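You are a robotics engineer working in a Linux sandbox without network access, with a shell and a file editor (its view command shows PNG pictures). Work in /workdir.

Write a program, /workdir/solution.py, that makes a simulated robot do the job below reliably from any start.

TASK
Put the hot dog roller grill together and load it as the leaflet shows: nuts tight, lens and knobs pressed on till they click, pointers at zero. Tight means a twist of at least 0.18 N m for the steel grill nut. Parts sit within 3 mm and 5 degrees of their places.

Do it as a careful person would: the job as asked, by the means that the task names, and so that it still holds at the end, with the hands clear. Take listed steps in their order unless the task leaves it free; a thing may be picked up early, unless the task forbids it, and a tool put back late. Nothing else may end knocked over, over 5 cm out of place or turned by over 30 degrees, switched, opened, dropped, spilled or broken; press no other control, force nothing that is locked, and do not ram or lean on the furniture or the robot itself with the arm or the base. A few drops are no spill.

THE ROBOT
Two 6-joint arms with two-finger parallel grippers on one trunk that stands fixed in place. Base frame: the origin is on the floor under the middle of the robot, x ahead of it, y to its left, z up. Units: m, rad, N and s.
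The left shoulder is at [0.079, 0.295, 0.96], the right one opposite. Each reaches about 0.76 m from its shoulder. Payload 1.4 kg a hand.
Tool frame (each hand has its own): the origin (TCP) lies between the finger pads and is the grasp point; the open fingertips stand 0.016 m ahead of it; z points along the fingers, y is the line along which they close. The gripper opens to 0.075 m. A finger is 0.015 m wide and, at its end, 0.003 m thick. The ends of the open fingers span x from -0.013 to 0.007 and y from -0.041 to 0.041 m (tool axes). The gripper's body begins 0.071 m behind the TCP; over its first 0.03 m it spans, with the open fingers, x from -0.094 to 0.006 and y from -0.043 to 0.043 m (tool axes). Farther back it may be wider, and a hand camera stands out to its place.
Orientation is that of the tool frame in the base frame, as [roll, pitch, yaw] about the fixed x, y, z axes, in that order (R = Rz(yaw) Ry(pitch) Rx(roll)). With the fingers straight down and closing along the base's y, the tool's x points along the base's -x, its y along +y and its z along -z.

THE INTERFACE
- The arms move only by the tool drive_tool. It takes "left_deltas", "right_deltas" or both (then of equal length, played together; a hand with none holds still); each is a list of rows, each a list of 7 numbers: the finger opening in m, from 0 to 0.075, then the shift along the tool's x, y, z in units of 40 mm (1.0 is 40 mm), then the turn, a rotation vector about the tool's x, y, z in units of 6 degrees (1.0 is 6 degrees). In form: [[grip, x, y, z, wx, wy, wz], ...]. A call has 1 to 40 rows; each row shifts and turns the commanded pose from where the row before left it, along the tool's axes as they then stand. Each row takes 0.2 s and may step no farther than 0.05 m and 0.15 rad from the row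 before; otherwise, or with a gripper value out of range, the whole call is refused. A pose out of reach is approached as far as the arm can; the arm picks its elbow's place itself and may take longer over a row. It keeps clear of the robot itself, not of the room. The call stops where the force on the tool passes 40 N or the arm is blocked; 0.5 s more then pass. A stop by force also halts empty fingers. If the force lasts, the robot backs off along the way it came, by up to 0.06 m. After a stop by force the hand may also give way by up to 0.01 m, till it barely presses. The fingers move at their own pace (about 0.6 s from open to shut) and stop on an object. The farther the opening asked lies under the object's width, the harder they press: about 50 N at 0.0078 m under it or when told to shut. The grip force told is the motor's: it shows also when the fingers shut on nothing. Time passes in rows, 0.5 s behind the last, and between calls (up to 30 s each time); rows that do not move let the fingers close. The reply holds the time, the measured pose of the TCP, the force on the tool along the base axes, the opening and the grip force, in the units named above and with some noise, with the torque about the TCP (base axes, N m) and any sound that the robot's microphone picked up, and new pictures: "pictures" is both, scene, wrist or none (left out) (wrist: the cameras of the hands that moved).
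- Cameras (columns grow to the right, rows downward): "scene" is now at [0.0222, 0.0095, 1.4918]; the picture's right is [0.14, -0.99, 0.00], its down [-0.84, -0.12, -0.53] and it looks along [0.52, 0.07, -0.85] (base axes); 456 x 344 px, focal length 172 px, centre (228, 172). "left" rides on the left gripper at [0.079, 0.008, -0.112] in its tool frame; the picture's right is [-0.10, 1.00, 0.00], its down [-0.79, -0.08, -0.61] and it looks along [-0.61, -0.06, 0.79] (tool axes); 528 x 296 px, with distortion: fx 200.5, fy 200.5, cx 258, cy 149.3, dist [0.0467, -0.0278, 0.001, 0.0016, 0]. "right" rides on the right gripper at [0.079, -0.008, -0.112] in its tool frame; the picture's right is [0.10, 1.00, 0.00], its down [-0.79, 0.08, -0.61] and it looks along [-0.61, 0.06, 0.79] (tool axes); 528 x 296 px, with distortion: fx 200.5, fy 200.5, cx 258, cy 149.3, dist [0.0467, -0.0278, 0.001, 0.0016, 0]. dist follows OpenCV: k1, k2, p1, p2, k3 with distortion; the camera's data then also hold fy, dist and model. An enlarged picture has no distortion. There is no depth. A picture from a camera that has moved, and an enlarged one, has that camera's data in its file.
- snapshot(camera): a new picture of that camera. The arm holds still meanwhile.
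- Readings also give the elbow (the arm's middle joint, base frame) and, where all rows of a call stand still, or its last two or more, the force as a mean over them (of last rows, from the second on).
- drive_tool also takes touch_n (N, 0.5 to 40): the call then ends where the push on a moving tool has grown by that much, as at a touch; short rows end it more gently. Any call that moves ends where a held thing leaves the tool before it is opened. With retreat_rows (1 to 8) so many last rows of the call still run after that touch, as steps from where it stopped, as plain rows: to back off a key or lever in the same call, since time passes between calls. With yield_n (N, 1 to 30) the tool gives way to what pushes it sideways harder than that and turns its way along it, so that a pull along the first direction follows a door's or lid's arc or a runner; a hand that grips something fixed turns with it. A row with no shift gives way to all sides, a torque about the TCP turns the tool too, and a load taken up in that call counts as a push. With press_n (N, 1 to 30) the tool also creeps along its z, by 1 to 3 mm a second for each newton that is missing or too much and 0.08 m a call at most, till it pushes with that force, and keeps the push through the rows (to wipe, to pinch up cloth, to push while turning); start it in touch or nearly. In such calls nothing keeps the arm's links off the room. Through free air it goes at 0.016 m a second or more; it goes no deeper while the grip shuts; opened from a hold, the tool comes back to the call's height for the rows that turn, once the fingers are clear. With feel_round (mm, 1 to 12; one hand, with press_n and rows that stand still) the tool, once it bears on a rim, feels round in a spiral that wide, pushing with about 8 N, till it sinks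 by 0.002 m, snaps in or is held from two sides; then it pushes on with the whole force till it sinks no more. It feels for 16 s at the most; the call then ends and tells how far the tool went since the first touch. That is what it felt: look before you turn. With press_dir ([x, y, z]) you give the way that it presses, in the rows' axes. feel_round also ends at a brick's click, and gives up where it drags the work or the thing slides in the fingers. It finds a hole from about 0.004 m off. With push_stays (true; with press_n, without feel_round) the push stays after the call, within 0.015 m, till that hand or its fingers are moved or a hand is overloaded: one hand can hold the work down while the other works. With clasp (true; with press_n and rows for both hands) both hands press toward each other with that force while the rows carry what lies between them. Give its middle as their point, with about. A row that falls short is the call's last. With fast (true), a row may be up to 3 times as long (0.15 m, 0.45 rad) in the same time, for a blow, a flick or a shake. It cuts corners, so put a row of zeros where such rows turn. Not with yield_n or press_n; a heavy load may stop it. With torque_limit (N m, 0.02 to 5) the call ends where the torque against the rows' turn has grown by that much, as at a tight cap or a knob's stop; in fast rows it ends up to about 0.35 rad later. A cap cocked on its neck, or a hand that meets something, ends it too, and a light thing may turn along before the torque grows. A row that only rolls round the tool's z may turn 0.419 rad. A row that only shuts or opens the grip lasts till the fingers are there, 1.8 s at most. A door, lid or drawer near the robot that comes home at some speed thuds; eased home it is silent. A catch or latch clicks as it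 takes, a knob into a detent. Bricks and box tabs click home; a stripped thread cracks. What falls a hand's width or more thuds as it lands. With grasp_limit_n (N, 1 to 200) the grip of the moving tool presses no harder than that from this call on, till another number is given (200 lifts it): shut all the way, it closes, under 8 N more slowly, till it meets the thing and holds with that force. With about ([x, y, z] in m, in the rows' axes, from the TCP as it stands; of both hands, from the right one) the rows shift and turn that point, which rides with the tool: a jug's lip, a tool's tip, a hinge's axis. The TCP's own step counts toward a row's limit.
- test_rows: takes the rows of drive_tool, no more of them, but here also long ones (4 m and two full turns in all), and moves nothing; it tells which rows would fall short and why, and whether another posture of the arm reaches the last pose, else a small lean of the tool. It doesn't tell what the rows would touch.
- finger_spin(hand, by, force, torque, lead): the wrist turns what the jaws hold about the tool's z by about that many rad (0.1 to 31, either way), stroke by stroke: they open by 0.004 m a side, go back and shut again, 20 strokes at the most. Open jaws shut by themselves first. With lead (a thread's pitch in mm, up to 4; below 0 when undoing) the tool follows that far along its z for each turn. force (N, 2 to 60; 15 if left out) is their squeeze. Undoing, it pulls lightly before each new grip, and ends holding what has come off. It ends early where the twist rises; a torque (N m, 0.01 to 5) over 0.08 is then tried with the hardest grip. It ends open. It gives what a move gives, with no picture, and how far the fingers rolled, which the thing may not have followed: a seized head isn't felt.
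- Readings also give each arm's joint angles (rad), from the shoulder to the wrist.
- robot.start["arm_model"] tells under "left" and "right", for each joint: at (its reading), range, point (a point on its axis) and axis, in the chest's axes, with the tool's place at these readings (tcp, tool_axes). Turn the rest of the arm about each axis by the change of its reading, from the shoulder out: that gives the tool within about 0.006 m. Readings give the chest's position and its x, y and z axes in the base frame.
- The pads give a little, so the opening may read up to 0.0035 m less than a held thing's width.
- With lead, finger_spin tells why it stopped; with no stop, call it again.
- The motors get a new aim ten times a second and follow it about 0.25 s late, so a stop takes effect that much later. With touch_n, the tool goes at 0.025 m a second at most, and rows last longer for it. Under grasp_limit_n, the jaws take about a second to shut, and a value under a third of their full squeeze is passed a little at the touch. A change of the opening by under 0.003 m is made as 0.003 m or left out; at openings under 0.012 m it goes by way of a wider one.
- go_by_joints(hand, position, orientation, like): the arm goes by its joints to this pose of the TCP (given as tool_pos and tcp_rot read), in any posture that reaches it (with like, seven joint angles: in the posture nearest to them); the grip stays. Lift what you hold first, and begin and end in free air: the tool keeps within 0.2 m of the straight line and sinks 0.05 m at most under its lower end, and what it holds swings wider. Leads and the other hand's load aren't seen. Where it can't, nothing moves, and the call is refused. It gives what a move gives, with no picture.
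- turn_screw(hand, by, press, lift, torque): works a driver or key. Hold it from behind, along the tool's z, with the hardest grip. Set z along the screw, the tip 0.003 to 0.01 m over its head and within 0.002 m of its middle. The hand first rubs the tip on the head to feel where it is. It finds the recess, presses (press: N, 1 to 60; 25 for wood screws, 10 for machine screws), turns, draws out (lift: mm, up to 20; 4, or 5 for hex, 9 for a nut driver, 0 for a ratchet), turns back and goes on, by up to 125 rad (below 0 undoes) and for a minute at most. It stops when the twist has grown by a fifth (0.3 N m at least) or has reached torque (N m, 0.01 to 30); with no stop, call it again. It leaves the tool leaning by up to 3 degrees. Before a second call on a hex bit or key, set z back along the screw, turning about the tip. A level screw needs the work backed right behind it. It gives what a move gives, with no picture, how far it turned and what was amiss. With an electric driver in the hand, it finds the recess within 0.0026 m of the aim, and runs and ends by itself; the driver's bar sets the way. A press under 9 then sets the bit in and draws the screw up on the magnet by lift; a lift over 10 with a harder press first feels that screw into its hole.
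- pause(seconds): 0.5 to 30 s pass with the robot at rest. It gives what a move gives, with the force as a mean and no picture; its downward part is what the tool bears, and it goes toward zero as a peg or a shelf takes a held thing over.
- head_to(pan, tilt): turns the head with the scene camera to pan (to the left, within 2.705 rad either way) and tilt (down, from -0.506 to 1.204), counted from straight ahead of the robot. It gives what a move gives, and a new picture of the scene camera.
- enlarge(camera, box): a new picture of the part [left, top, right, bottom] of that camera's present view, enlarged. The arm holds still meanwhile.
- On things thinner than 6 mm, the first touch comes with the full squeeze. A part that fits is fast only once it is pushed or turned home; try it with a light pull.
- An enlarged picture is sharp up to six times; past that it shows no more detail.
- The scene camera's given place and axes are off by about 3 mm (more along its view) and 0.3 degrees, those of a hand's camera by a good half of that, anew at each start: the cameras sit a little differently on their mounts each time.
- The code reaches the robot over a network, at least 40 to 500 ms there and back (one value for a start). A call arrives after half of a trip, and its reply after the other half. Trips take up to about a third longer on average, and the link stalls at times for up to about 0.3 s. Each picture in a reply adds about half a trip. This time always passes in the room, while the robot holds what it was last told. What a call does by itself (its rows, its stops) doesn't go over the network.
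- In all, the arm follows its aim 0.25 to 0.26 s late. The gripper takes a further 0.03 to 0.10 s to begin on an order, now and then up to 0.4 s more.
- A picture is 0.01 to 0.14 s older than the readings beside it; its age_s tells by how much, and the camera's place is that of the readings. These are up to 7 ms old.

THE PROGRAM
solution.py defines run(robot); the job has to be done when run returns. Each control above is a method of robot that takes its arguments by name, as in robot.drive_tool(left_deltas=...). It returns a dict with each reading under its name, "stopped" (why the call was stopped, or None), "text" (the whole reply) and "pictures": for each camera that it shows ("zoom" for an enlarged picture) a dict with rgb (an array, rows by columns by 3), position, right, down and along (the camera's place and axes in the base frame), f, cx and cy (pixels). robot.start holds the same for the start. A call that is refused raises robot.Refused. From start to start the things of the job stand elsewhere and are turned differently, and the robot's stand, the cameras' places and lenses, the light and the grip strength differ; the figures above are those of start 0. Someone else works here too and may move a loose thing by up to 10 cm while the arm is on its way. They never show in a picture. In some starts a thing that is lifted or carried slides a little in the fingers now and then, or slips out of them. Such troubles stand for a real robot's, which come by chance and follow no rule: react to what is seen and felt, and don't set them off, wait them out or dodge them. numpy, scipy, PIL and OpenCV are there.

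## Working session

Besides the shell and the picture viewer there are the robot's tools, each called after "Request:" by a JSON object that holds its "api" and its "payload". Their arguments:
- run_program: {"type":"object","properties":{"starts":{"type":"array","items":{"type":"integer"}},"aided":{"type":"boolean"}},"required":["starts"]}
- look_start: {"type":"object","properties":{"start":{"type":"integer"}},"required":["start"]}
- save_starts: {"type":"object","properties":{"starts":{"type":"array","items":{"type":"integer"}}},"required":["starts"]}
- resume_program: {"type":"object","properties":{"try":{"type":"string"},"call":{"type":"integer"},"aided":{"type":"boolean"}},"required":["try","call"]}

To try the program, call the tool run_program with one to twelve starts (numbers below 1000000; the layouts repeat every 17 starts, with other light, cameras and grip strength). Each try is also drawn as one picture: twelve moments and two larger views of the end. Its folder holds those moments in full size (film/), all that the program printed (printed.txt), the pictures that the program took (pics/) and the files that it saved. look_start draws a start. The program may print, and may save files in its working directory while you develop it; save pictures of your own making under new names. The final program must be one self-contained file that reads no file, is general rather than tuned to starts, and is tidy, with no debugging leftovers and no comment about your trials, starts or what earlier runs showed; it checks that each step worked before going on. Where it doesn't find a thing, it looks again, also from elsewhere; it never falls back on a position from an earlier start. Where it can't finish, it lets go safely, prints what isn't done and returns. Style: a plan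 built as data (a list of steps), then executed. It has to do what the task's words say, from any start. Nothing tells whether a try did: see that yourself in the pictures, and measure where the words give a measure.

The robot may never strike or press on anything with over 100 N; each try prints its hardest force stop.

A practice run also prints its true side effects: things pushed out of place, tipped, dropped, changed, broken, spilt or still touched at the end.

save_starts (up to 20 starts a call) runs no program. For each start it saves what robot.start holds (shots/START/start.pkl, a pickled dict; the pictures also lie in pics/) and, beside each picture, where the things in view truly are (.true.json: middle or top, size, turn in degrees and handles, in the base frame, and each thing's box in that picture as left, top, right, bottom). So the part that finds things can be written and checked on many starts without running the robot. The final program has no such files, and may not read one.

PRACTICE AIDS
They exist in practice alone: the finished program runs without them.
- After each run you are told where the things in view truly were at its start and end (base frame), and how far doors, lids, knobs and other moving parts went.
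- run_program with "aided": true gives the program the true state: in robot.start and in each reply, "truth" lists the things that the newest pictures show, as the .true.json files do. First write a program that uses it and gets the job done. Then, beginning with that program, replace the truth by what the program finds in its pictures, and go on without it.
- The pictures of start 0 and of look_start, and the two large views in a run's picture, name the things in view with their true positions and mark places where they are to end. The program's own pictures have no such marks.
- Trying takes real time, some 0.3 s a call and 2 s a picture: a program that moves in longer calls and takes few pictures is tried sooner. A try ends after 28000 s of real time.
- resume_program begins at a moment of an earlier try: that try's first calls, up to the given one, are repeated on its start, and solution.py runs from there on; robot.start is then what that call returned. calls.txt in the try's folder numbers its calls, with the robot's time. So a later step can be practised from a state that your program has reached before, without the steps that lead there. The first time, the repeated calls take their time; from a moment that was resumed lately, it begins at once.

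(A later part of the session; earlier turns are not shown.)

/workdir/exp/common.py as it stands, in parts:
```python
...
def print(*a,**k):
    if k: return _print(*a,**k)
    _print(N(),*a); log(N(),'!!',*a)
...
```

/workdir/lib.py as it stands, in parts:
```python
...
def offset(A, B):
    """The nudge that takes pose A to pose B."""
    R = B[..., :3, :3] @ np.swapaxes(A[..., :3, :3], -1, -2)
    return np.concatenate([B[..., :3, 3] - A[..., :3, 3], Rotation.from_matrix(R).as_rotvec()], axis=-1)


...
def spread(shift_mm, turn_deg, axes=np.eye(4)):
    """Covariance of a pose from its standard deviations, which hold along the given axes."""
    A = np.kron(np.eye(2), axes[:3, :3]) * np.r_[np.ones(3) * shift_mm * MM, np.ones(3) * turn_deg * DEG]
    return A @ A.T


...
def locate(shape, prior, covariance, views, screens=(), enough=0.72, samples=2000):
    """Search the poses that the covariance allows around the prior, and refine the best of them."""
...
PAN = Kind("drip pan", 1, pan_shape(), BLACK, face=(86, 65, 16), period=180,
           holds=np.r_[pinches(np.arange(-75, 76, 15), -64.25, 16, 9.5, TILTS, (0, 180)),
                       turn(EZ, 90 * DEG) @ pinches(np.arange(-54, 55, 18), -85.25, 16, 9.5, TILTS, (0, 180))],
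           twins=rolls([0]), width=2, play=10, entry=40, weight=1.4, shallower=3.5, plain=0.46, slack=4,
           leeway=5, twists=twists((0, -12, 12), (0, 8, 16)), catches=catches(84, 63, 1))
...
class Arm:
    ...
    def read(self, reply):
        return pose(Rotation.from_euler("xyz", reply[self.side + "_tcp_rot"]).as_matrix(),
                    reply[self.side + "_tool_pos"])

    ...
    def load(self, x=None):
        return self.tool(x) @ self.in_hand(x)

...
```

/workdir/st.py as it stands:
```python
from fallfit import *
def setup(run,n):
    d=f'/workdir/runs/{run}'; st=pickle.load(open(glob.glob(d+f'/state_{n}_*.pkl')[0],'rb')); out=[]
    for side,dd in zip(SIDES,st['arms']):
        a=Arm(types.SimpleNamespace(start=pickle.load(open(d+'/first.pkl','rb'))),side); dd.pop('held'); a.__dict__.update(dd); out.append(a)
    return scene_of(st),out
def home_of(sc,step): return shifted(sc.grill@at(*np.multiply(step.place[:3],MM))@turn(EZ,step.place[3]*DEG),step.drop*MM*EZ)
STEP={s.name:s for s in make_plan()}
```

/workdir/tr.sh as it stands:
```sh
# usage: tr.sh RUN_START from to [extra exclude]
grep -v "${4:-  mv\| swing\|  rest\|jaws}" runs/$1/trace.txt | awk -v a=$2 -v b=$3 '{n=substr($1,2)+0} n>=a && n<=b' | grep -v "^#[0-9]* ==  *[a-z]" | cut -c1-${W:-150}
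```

```bash
cd /workdir; for s in 77 80 84; do grep "== STEP\|END t" runs/036_start$s/trace.txt | awk '{for(i=1;i<=NF;i++) if($i=="t") t=$(i+1); if(NR>1) printf "%s %d(%d); ", name, t-t0, substr($1,2)-n0; t0=t; n0=substr($1,2); name=$4 $5; sub(/t$/,"",name)} END{print ""}'; done; W=175 sh tr.sh 036_start77 20 125 "xxx" | grep -v "SEE . fing\|  rest" | sed -n '/pick drip/,/STEP roller 1/p' | cut -c1-165 | tail -48
```

```text
drippan 162(94); roller1 77(46); roller2 41(30); roller3 42(29); roller4 39(29); roller5 38(28); leftaxle 76(45); rightaxle 137(86); leftnu 509(280); rightnu 375(163); lens 63(49); leftknob 45(39); rightknob 117(88); splashguard 37(28); wiener1 182(119); wiener2 121(82); wiener3 64(43); wiener4 42(27); 
drippan 216(106); roller1 77(41); roller2 45(26); roller3 45(26); roller4 51(31); roller5 46(27); leftaxle 47(28); rightaxle 122(66); leftnu 401(161); rightnu 924(350); lens 63(40); leftknob 64(41); rightknob 72(41); splashguard 93(54); wiener1 96(50); wiener2 128(68); wiener3 87(45); wiener4 96(49); 
drippan 158(91); roller1 73(47); roller2 38(27); roller3 38(29); roller4 38(28); roller5 34(27); leftaxle 62(48); rightaxle 99(65); leftnu 328(144); rightnu 346(152); lens 60(47); leftknob 53(46); rightknob 41(28); splashguard 44(33); wiener1 110(67); wiener2 56(38); wiener3 47(31); wiener4 64(45); 
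#68   mv r way [3 1 -7] miss [2.3 1.2 -0.2 0.2 -0.7 -0.2] lead [0 0 2] F [0.8 1.0 -0.8] M [-0.06 0.12 0.03] w 2.2 push [-0.0 -0.0 -1.2]
#69   mv r way [2 1 -6] miss [2.3 1.2 -5.5 0.2 -0.7 -0.2] lead [0 0 2] F [-0.3 0.1 2.4] M [-0.28 0.16 -0.05] w 2.2 push [-0.0 -0.0 -1.2]
#70   mv r way [2 1 -5] miss [2.2 1.3 -4.9 0.2 -0.5 -0.1] lead [0 0 2] F [-3.2 -1.7 1.7] M [-0.25 0.07 -0.06] w 2.2 push [-0.0 -0.0 -2.4]
#71   mv r way [2 1 -5] miss [2.4 0.9 -5.4 0.0 -0.4 -0.1] lead [0 0 2] F [2.2 1.0 4.0] M [-0.37 0.15 0.01] w 2.2 push [-0.0 -0.0 -3.6]
#72   mv r way [2 1 -5] miss [2.5 1.1 -4.4 0.0 -0.4 -0.0] lead [0 0 2] F [-0.2 0.0 5.1] M [-0.30 0.13 0.00] w 2.2 push [-0.0 -0.0 -4.8]
#72 << lower False [23.8 -1.1 49.0] yaw -90.0
#73   mv r way [3 1 58] miss [1.0 -0.5 3.4 -0.1 -0.6 -0.3] lead [0 0 2] F [-1.8 0.1 -2.8] M [-0.06 0.06 -0.03] w 2.2
#74 SEE r pan ok share 0.73 n 290 off [0.0 -1.4 -0.2 -0.2 0.0 -0.1] sd [0.11 0.16 0.10 0.07 0.06 0.09] tool [0.0 0.0 -0.0 -0.0 -0.0 -0.0] 0.5s
#75 SEE r grill ok share 0.63 n 209 off [-0.1 0.1 0.5 0.1 0.0 -0.0] sd [0.11 0.29 0.15 0.09 0.07 0.08] tool [0.0 0.1 -0.5 -0.1 -0.0 0.0] 0.5s
#76   mv r way [1 1 -7] miss [0.6 0.1 0.5 -0.1 -0.3 -0.1] lead [0 0 2] F [3.0 2.0 -1.9] M [-0.07 0.11 0.00] w 2.2
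#77   mv r way [1 0 -5] miss [-0.2 -1.0 -2.1 -0.3 0.0 -0.3] lead [1 0 3] F [3.1 0.3 -1.8] M [-0.07 0.12 0.00] w 2.2
#78 SEE r pan ok share 0.71 n 289 off [0.0 -0.3 0.1 -0.0 0.0 -0.0] sd [0.10 0.16 0.10 0.07 0.06 0.09] tool [0.0 -0.0 0.0 0.0 -0.0 -0.0] 0.5s
#79 SEE r grill ok share 0.74 n 388 off [1.4 1.6 3.3 0.2 -0.3 0.1] sd [0.10 0.11 0.09 0.05 0.04 0.04] tool [-0.9 -1.1 -2.9 -0.2 0.3 -0.1] 0.6s
#80 OVER share 0.68 n 739 off [0.5 0.0 -0.3 0.0 -0.2 0.0]
#80 SEE r pan ok share 0.70 n 91 off [0.3 1.0 0.3 -0.0 0.1 -0.0] sd [0.43 0.23 0.49 0.32 0.23 0.23] tool [0.0 0.0 0.0 0.0 -0.0 -0.0] 0.3s
#81   mv r way [1 -1 -1] miss [0.7 -0.5 -0.9 -0.1 -0.2 -0.2] lead [1 0 3] F [2.4 0.2 -2.1] M [-0.03 0.11 0.02] w 2.2
#82   mv r way [1 -0 -1] miss [-0.1 -1.0 -0.1 -0.2 -0.0 -0.3] lead [1 -0 2] F [1.1 0.0 -1.3] M [-0.02 0.11 0.00] w 2.2
#83   mv r way [-0 -1 -0] miss [0.8 0.0 1.6 -0.2 -0.1 -0.1] lead [1 -1 2] F [0.2 1.3 -1.5] M [-0.05 0.11 -0.01] w 2.2
#84   mv r way [1 0 2] miss [0.9 -0.0 1.7 -0.2 -0.2 0.0] lead [2 -1 3] F [0.8 -0.1 -1.4] M [-0.04 0.14 0.01] w 2.2
#85   mv r way [1 -0 2] miss [-0.4 0.5 -0.1 0.1 0.1 0.1] lead [2 -1 4] F [0.3 -0.6 -1.3] M [-0.01 0.13 -0.05] w 2.2
#86   mv r way [-0 1 -10] miss [-2.1 -0.5 -6.7 -0.2 0.6 0.1] lead [2 -1 4] F [-2.3 -0.3 -1.7] M [-0.04 0.12 0.01] w 2.2 push [0.0 0.0 0.0]
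#87   mv r way [-2 -0 -7] miss [0.7 2.6 0.2 0.7 0.1 0.2] lead [2 -1 4] F [0.9 -0.4 -1.2] M [-0.05 0.14 -0.02] w 2.2 push [-0.0 -0.0 -1.2]
#88   mv r way [1 3 -7] miss [0.6 2.4 -4.9 0.6 0.1 0.2] lead [2 -1 4] F [-0.4 0.7 -0.5] M [-0.14 -0.02 -0.08] w 2.2 push [-0.0 -0.0 -1.2]
#89   mv r way [1 2 -7] miss [2.2 3.5 2.0 1.0 -0.4 0.2] lead [2 -1 4] F [0.6 0.3 -1.1] M [-0.02 0.06 0.05] w 2.2 push [-0.0 -0.0 -2.4]
#90   mv r way [2 3 -7] miss [2.8 3.6 2.6 1.0 -0.5 0.1] lead [2 -1 4] F [-3.0 -0.4 -0.5] M [-0.06 0.10 0.06] w 2.2 push [-0.0 -0.0 -2.4]
#91   mv r way [3 4 -7] miss [2.5 3.5 2.3 1.0 -0.5 0.2] lead [2 -1 4] F [0.7 0.5 -0.3] M [-0.05 0.12 0.08] w 2.2 push [-0.0 -0.0 -2.4]
#92   mv r way [2 4 -2] miss [2.2 3.4 0.9 0.8 -0.3 0.3] lead [2 -1 4] F [-0.2 -0.7 -0.6] M [0.02 0.11 0.07] w 2.2 push [-0.0 -0.0 -2.4]
#92 << lower True [24.3 -4.1 43.4] yaw -90.3
#92 >> feel_middle 
#93   mv r way [2 -7 1] miss [2.1 -5.1 0.3 -0.5 -0.1 -0.4] lead [2 -1 4] F [-0.3 3.3 -2.8] M [0.04 0.10 0.06] w 2.2 push [-0.0 -1.5 0.0]
#94   mv r way [2 17 0] miss [-2.0 5.7 -7.3 0.1 0.2 0.6] lead [2 -1 4] F [-2.3 -4.3 -0.2] M [-0.01 0.14 0.12] w 2.2 push [0.0 1.5 -0.0]
#95   mv r way [-2 -6 -7] miss [-2.8 -2.3 -4.0 -0.3 0.8 0.0] lead [2 -1 4] F [3.0 1.8 -0.8] M [-0.02 0.07 -0.03] w 2.2
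#96   mv r way [-3 -2 -4] miss [-2.2 -1.8 -2.3 -0.3 0.9 0.1] lead [0 -2 1] F [0.7 0.5 -0.4] M [0.01 0.06 -0.02] w 2.2
#97   mv r way [-2 -2 -2] miss [-1.8 -1.2 -3.1 -0.0 1.0 -0.2] lead [-1 -4 -0] F [1.5 0.7 -1.8] M [-0.03 0.03 -0.01] w 2.2
#98   mv r way [-2 -1 -3] miss [-1.4 -0.2 -2.3 -0.3 0.6 -0.2] lead [-2 -4 -2] F [-3.1 -1.3 -1.3] M [0.06 -0.02 0.01] w 2.2
#99   mv r way [-1 -0 -2] miss [-1.6 -0.2 -1.9 -0.3 0.7 -0.1] lead [-3 -5 -4] F [1.3 0.8 -0.7] M [0.05 -0.04 -0.01] w 2.2
#100   mv r way [-2 -0 -2] miss [-1.5 0.1 -2.0 -0.2 0.7 -0.1] lead [-4 -5 -5] F [-1.5 -0.7 0.1] M [0.10 -0.02 0.01] w 2.2
#101   mv r way [-1 0 -2] miss [-1.0 -0.2 -2.9 -0.2 0.3 -0.2] lead [-5 -5 -7] F [0.1 -0.1 -1.1] M [0.03 -0.02 0.00] w 2.2
#102   mv r way [-1 -0 -3] miss [-0.9 -0.1 -2.6 -0.2 0.2 0.0] lead [-6 -5 -9] F [-0.9 0.2 -0.3] M [0.11 -0.03 -0.02] w 2.2
#103   mv r way [-1 -0 -3] miss [-1.6 -0.1 -2.0 -0.2 0.4 0.1] lead [-7 -5 -11] F [-0.4 0.3 0.0] M [0.08 -0.04 -0.01] w 2.2
#104   mv r way [-2 -0 -2] miss [-1.9 -2.0 -0.1 -0.4 0.9 -0.1] lead [-8 -5 -12] F [2.7 0.8 0.3] M [0.18 -0.12 0.07] w 2.2
#104 << feel_middle True [28.7 2.0 45.7] yaw -90.1
#106  jaws r 22.0 -> 22.3 f 0 moved [-0.4 -0.2 -0.3 0.0 -0.0 0.1] F [0.3 0.1 0.0]
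#107   mv r way [-1 0 35] miss [2.0 0.6 6.1 0.2 -0.6 -0.1] lead [0 0 0] F [-0.2 0.3 -0.9] M [0.02 -0.01 0.02] w 22.3
#108 SEE r grill ok share 0.64 n 680 off [-2.3 1.3 -0.6 0.0 0.2 0.3] sd [0.09 0.09 0.08 0.05 0.04 0.03] tool [1.8 -1.0 0.5 -0.0 -0.2 -0.2] 0.7s
#109 OVER share 0.74 n 711 off [0.7 0.2 -0.4 0.1 -0.3 0.1]
#109 << check drip pan share 0.86 n 157 off [4.3 -0.0 1.8 -0.0 -4.2 -0.7] sd [0.14 0.19 0.17 0.15 0.15 0.13] [30.8 -0.0 46.8] yaw -90.7
#109 == STEP roller 1 t 176 cpu 45
```

```bash
cd /workdir; grep -H "<< check drip" runs/0{2[5-9],3[0-6]}_*/trace.txt | sed 's/runs.//; s/.trace.txt:/ /; s/<< check drip pan//; s/ sd \[[^]]*\]//' | cut -c1-130; grep -n "def grill_shape" -A32 src/c_kit.py; grep -n "def pan_shape" -A12 src/c_kit.py
```

```text
031_start56 #62  share 0.76 n 219 off [-5.3 3.2 5.5 -0.0 1.1 0.3] [21.2 3.2 50.5] yaw -89.7
031_start57 #90  share 0.87 n 136 off [-0.0 2.2 -1.7 -1.0 0.1 0.0] [26.5 2.2 43.3] yaw -90.0
031_start59 #65  share 0.92 n 127 off [-1.9 -1.0 -2.0 -0.2 0.0 -0.8] [24.6 -0.9 43.0] yaw -90.8
031_start69 #69  share 0.86 n 130 off [1.1 -0.8 -1.4 -0.3 -0.4 -0.8] [27.6 -0.8 43.6] yaw -90.8
033_start70 #101  share 0.96 n 134 off [-2.7 -0.5 -0.4 1.1 -0.8 -0.1] [24.2 1.5 44.6] yaw -90.1
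033_start72 #58  share 0.89 n 131 off [-1.0 4.7 0.5 0.6 -0.9 -0.1] [25.5 4.7 45.5] yaw -90.1
033_start73 #56  share 0.79 n 232 off [-6.1 3.8 4.3 -0.6 -0.0 0.1] [20.4 3.8 49.3] yaw -89.9
033_start74 #97  share 0.92 n 168 off [-1.4 2.2 -1.7 -0.4 -0.0 -0.1] [25.1 2.2 43.3] yaw -90.1
034_start78 #65  share 0.88 n 153 off [-1.5 2.0 0.8 -0.1 0.6 -0.0] [24.9 2.0 45.8] yaw -90.0
034_start79 #62  share 0.90 n 150 off [0.3 -0.2 -1.3 -0.0 -0.5 0.1] [26.8 -0.2 43.7] yaw -89.9
034_start81 #253  share 0.92 n 157 off [-2.1 2.2 -2.2 -0.2 -0.2 0.0] [24.4 2.2 42.8] yaw -90.0
034_start82 #84  share 0.93 n 150 off [-1.5 2.2 -1.7 -0.3 0.0 -0.2] [25.0 2.2 43.3] yaw -90.2
036_start77 #109  share 0.86 n 157 off [4.3 -0.0 1.8 -0.0 -4.2 -0.7] [30.8 -0.0 46.8] yaw -90.7
036_start80 #121  share 0.89 n 112 off [-0.8 -0.9 -2.4 0.2 0.0 -0.8] [25.7 -0.9 42.6] yaw -90.8
036_start84 #106  share 0.93 n 158 off [1.2 -0.9 -1.9 0.0 -0.2 -0.4] [27.7 -0.9 43.1] yaw -90.4
036_start87 #120  share 0.95 n 134 off [-2.6 -0.2 -0.5 1.1 -0.8 -0.1] [24.6 1.7 44.5] yaw -90.1
11:def grill_shape():
12-    s = Shape()
13-    r = 4
14-    x, y, heights = 107.5 - r, 132 - r, (6 + r, DECK_Z - r)
15-    s.solid([(i * (x + a * r), j * (y + b * r), z + k * c * r)
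16-             for i in SIGNS for j in SIGNS for z, k in zip(heights, (-1, 1))
17-             for a, b, c in ((1, 0, 0), (0, 1, 0), (0, 0, 1), (.7, .7, 0), (.7, 0, .7), (0, .7, .7))])
18-    for i, z in itertools.product(SIGNS, heights):
19-        s.outline((i * x, -y, z), (i * x, y, z), r).outline((-x, i * y, z), (x, i * y, z), r)
20-    for i, j in itertools.product(SIGNS, SIGNS):
21-        s.outline((i * x, j * y, heights[0]), (i * x, j * y, heights[1]), r)
22-    lamp = (SHAFT_X, 0, DECK_Z), (SHAFT_X, 0, LAMP_Z)
23-    s.rod(*lamp, 5).ring(lamp[0], 5).ring(lamp[1], 5)
24-    for j in SIGNS:
25-        a, b = BED_X + j * 67, BED_X + j * 71
26-        s.box((a, b), (-85, 85), (DECK_Z, 50), False)
27-        s.line((a, -85, 50), (b, -85, 50), (b, 85, 50), (a, 85, 50), (a, -85, 50))
28-        a, b = BED_X - 76, BED_X + 76
29-        s.box((a, b), (j * 104.1, j * 132), (DECK_Z, WALL_Z - 0.3))
30-        s.box((a, b), (j * 90, j * 104.1), (DECK_Z, 72), False)
31-        s.line((a, j * 90, 72), (a, j * 90, DECK_Z), (b, j * 90, DECK_Z), (b, j * 90, 72))
32-        for k in range(-3, 3):
33-            p, q = max(BED_X + 30 * k + 4.6, a), min(BED_X + 30 * k + 25.4, b)
34-            tooth = [(p, 72), (p, 80), (p + 3, WALL_Z), (q - 3, WALL_Z), (q, 80), (q, 72)]
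35-            face = [(u, j * 90, w) for u, w in tooth]
36-            s.prism(face, (0, j * 14, 0), False).line(*face, *[(q + 9.2, j * 90, 72)] * (k < 2))
37-            for u, w in tooth[2:4]:
38-                s.line((u, j * 90, w), (u, j * 104, w))
39-        for u, top in ((BED_X, STUD_Z), (BED_X - PIN_X, 95), (BED_X + PIN_X, 95)):
40-            s.rod((u, j * STUD_Y, WALL_Z), (u, j * STUD_Y, top - 1), 3).ring((u, j * STUD_Y, top), 2)
41-        foot, neck, top = ((SHAFT_X, j * SHAFT_Y, z) for z in (DECK_Z, SHAFT_Z - 1, SHAFT_Z))
42-        s.rod(foot, neck, 4).ring(neck, 4).ring(top, 3)
43-        s.box((BRACKET_X - 6.7, BRACKET_X + 6.7), (j * 80.2, j * 95.8), (DECK_Z, BRACKET_Z - 0.2))
48:def pan_shape():
49-    s = Shape().box((-82, 82), (-61, 61), (0, 2), False)
50-    for j in SIGNS:
51-        s.box((-83, 83), (j * 63.5, j * 64.6), (3.8, 14.9), False)
52-        s.box((j * 84.5, j * 85.6), (-62, 62), (3.8, 14.9), False)
53-        for r, z, up, out in ((1.1, 14.9, EZ, 0), (3.8, 3.8, -EZ, j)):
54-            s.outline((-80, j * (65 - r), z), (80, j * (65 - r), z), r, up + out * EY)
55-            s.outline((j * (86 - r), -59, z), (j * (86 - r), 59, z), r, up + out * EX)
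56-    return s
57-
58-
59-def roller_shape():
60-    s = Shape().rod((-87.3, 0, 0), (87.3, 0, 0), 10.9)
```

```bash
cd /workdir; cat > t1.py <<'E'
from st import *
import re
for tr in sorted(glob.glob('runs/03[0-6]_*/trace.txt')+glob.glob('runs/02[2-9]_*/trace.txt')):
    for m in re.finditer(r'#(\d+) << check drip',open(tr).read()):
        try: c=load(tr[:-9]+f'chk_{int(m[1]):04d}.pkl')
        except Exception as e: continue
        line=tr[5:-10]
        for doubt in (spread((1.5, 1.5, 0.7), (0.7, 0.7, 1.5)),spread((12,12,5),5)):
            f=locate(PAN.shape,c.prior,doubt,c.views,c.screens,enough=1); line+=f'  {f.share:.2f} n{f.count} {np.round(offset(c.prior,f.T)*U,1)}'
        print(line,flush=True)
E
python3 t1.py
```

```text
024_start49  0.66 n114 [ 1.2  1.1  0.2 -0.1 -0.8 -0.5]  0.85 n86 [-4.2  1.   3.4  2.  -9.4  0.4]
024_start49  0.64 n116 [ 1.3  0.5  0.2 -0.1 -0.7 -0.1]  0.84 n88 [ 3.2 -1.3 -2.7  0.2 -1.3  0. ]
024_start52  0.87 n122 [-2.6 -1.6 -0.6 -0.1  0.3 -0.6]  0.86 n120 [ 4.  -1.1 -4.7  0.2 -0.3 -0.4]
024_start52  0.86 n122 [ 0.   1.1 -0.   0.  -0.7 -0.2]  0.94 n120 [-8.9  0.9 -3.7 -0.2 -0.  -0.2]
024_start53  0.78 n155 [-1.5  1.4  0.3 -0.3 -0.1 -0.6]  0.87 n146 [-8.3 -5.   1.2 -4.5  2.8 -1.5]
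024_start53  0.90 n129 [-3.5  0.3 -0.7 -0.1  0.4  0.1]  0.85 n175 [-6.2 -2.4  7.9 -0.7  0.6 -0.1]
024_start53  0.75 n148 [-2.2 -1.1 -0.4 -0.3  0.4 -0.1]  0.82 n116 [-13.9  -5.8   0.7   2.1  -0.9   0.5]
024_start53  0.72 n148 [-0.6 -1.8 -0.4 -0.5  0.8  0.1]  0.85 n127 [ 1.1 -4.4  0.5 -0.1  1.4  0.6]
024_start53  0.76 n148 [-0.9  0.8 -0.   0.   0.1 -0.3]  0.76 n148 [-1.3  0.6  0.4  0.1  0.2 -0.3]
024_start53  0.71 n148 [ 0.7 -0.4  0.   0.1  0.2  0.1]  0.82 n176 [ -5.1 -10.   -0.   -5.    5.1  -0. ]
024_start53  0.85 n134 [-4.1 -0.5 -0.3  0.6 -0.7 -0.1]  0.93 n153 [-9.1 -3.8  5.  -0.9  0.7 -0.1]
024_start53  0.88 n130 [-3.2  0.9 -0.6 -0.5  0.6  0.3]  0.84 n180 [-5.1 -1.6  5.8 -0.1 -0.6 -0.1]
024_start53  0.73 n148 [-1.4 -1.  -0.4 -0.6  0.7  0.2]  0.72 n150 [-0.6  0.   0.4  0.9 -0.3  0.5]
024_start53  0.72 n148 [-1.1 -2.2 -0.4 -0.3  0.4  0.1]  0.82 n129 [ -6.7 -11.7  -0.5   2.3  -0.9   0.7]
024_start53  0.79 n148 [-2.8 -0.4 -0.3 -0.3  0.5 -0. ]  0.82 n125 [-11.9  -4.2  -2.5   2.2  -1.5   0.2]
024_start53  0.72 n148 [-0.7 -1.6 -0.4 -0.5  0.8  0.2]  0.83 n130 [ -7.7 -12.4   1.4   2.1  -1.3   0.4]
024_start53  0.78 n149 [-2.1 -1.4 -0.7  0.9 -0.4  0.4]  0.86 n176 [-5.4 -2.1  4.5 -1.1  0.8 -0.1]
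024_start53  0.77 n148 [-2.5 -0.5 -0.4 -0.5  0.4 -0.2]  0.81 n146 [-8.4 -9.9 -0.4  2.  -1.3  0.2]
024_start53  0.71 n150 [ 0.3 -0.4  0.   0.7 -0.4  0.2]  0.71 n150 [ 0.6 -0.  -0.6  0.9 -0.4  0.3]
024_start53  0.76 n150 [-1.1  0.8  0.1  0.8 -0.5 -0.1]  0.77 n192 [-5.4 -3.5  7.8 -0.1 -0.1 -0.3]
024_start54  0.83 n118 [-2.2 -3.1 -0.2  0.3 -1.3 -0.4]  0.87 n116 [ 3.6 -2.6 -5.6  0.9 -0.2  0. ]
024_start54  0.95 n117 [-0.7  0.2 -0.2  0.2 -1.1 -0.3]  0.96 n117 [-10.3   0.2  -1.8   0.2   0.   -0.2]
031_start56  0.76 n156 [-1.8  0.   1.4  0.  -0.9  0.3]  0.76 n219 [-5.3  3.2  5.5 -0.   1.1  0.3]
031_start57  0.87 n136 [-0.1  2.1 -1.3  0.  -0.   0.1]  0.87 n136 [-0.   2.2 -1.7 -1.   0.1  0. ]
031_start59  0.91 n128 [-2.1 -1.  -1.6 -0.3  0.1 -0.8]  0.92 n127 [-1.9 -1.  -2.  -0.2  0.  -0.8]
031_start69  0.85 n131 [ 0.9 -0.9 -1.  -0.6 -0.2 -0.6]  0.86 n130 [ 1.1 -0.8 -1.4 -0.3 -0.4 -0.8]
033_start70  0.82 n174 [-1.7 -0.2 -0.3 -0.2  0.2 -0.2]  0.96 n134 [-2.7 -0.5 -0.4  1.1 -0.8 -0.1]
033_start72  0.88 n171 [-1.2 -0.6 -1.1 -0.1  0.1 -0.2]  0.89 n131 [-1.   4.7  0.5  0.6 -0.9 -0.1]
033_start73  0.75 n169 [-1.9  1.1  0.6  0.3 -1.   1.2]  0.79 n232 [-6.1  3.8  4.3 -0.6 -0.   0.1]
033_start74  0.83 n168 [ 0.5 -0.3 -0.7 -0.5 -0.1 -0.2]  0.92 n168 [-1.4  2.2 -1.7 -0.4 -0.  -0.1]
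034_start78  0.84 n158 [-0.1  0.  -0.6 -0.4  0.2 -0.2]  0.88 n153 [-1.5  2.   0.8 -0.1  0.6 -0. ]
034_start79  0.90 n150 [ 0.3 -0.3 -1.1 -0.1 -0.3  0.1]  0.90 n150 [ 0.3 -0.2 -1.3 -0.  -0.5  0.1]
034_start81  0.91 n157 [ 0.  -0.9 -1.3 -0.2 -0.1  0. ]  0.92 n157 [-2.1  2.2 -2.2 -0.2 -0.2  0. ]
034_start82  0.95 n151 [-1.7 -0.3 -1.3 -0.1  0.1  0.1]  0.93 n150 [-1.5  2.2 -1.7 -0.3  0.  -0.2]
036_start77  0.87 n189 [ 4.1 -0.1  2.2 -0.1 -1.4 -0.7]  0.86 n157 [ 4.3 -0.   1.8 -0.  -4.2 -0.7]
036_start80  0.87 n115 [ 1.5 -1.2 -1.1 -0.6 -0.1 -1.2]  0.89 n112 [-0.8 -0.9 -2.4  0.2  0.  -0.8]
036_start84  0.80 n159 [ 0.2 -0.8 -0.7  0.9  0.1  0.4]  0.93 n158 [ 1.2 -0.9 -1.9  0.  -0.2 -0.4]
036_start87  0.90 n132 [-0.8 -2.2  0.2  0.5 -0.4 -0.1]  0.95 n134 [-2.6 -0.2 -0.5  1.1 -0.8 -0.1]
```

```bash
cd /workdir; ls; wc -l src/*; cat mklib.sh
```

```text
armerr.pkl
armerr.py
armfit.py
armfit2.py
armfit3.py
armfit4.py
ba0.py
chk.py
dbg.py
dev.py
exp
fallfit.py
feas.py
fitgrill.py
fitparts.py
gp.pkl
lf.py
lf2.py
lf3.py
lf4.py
lib.py
lib_old.py
mk.sh
mklib.sh
mock.py
mock2.py
mock_more.py
models0.py
models1.py
mont.py
obs.py
panfit.py
panfit2.py
pano.py
pano2.py
panviews.pkl
pf.py
pics
pm.sh
rel.py
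rep.py
rstudy.py
runs
sf.py
shots
solution.py
src
src_ctx10
src_ctx11
src_ctx12
src_ctx13
src_ctx14
src_ctx15
src_ctx3
src_ctx4
src_ctx5
src_ctx6
src_ctx7
src_ctx8
src_ctx9
st.py
start0
survey_dev.py
surveys.pkl
sv.py
svall.sh
svdraw.py
svtest.py
t1.py
t2.py
topview.py
tr.sh
track.py
v
   108 src/a_geom.py
   128 src/b_shape.py
   178 src/c_kit.py
   224 src/d_vision.py
    85 src/e_kinematics.py
   235 src/f_kinds.py
   249 src/g_arm.py
    74 src/h_head.py
   461 src/i_scene.py
   692 src/j_job.py
    40 src/k_plan.py
    43 src/kin0.py
  2517 total
cat src/[a-y]_*.py > lib.py
```

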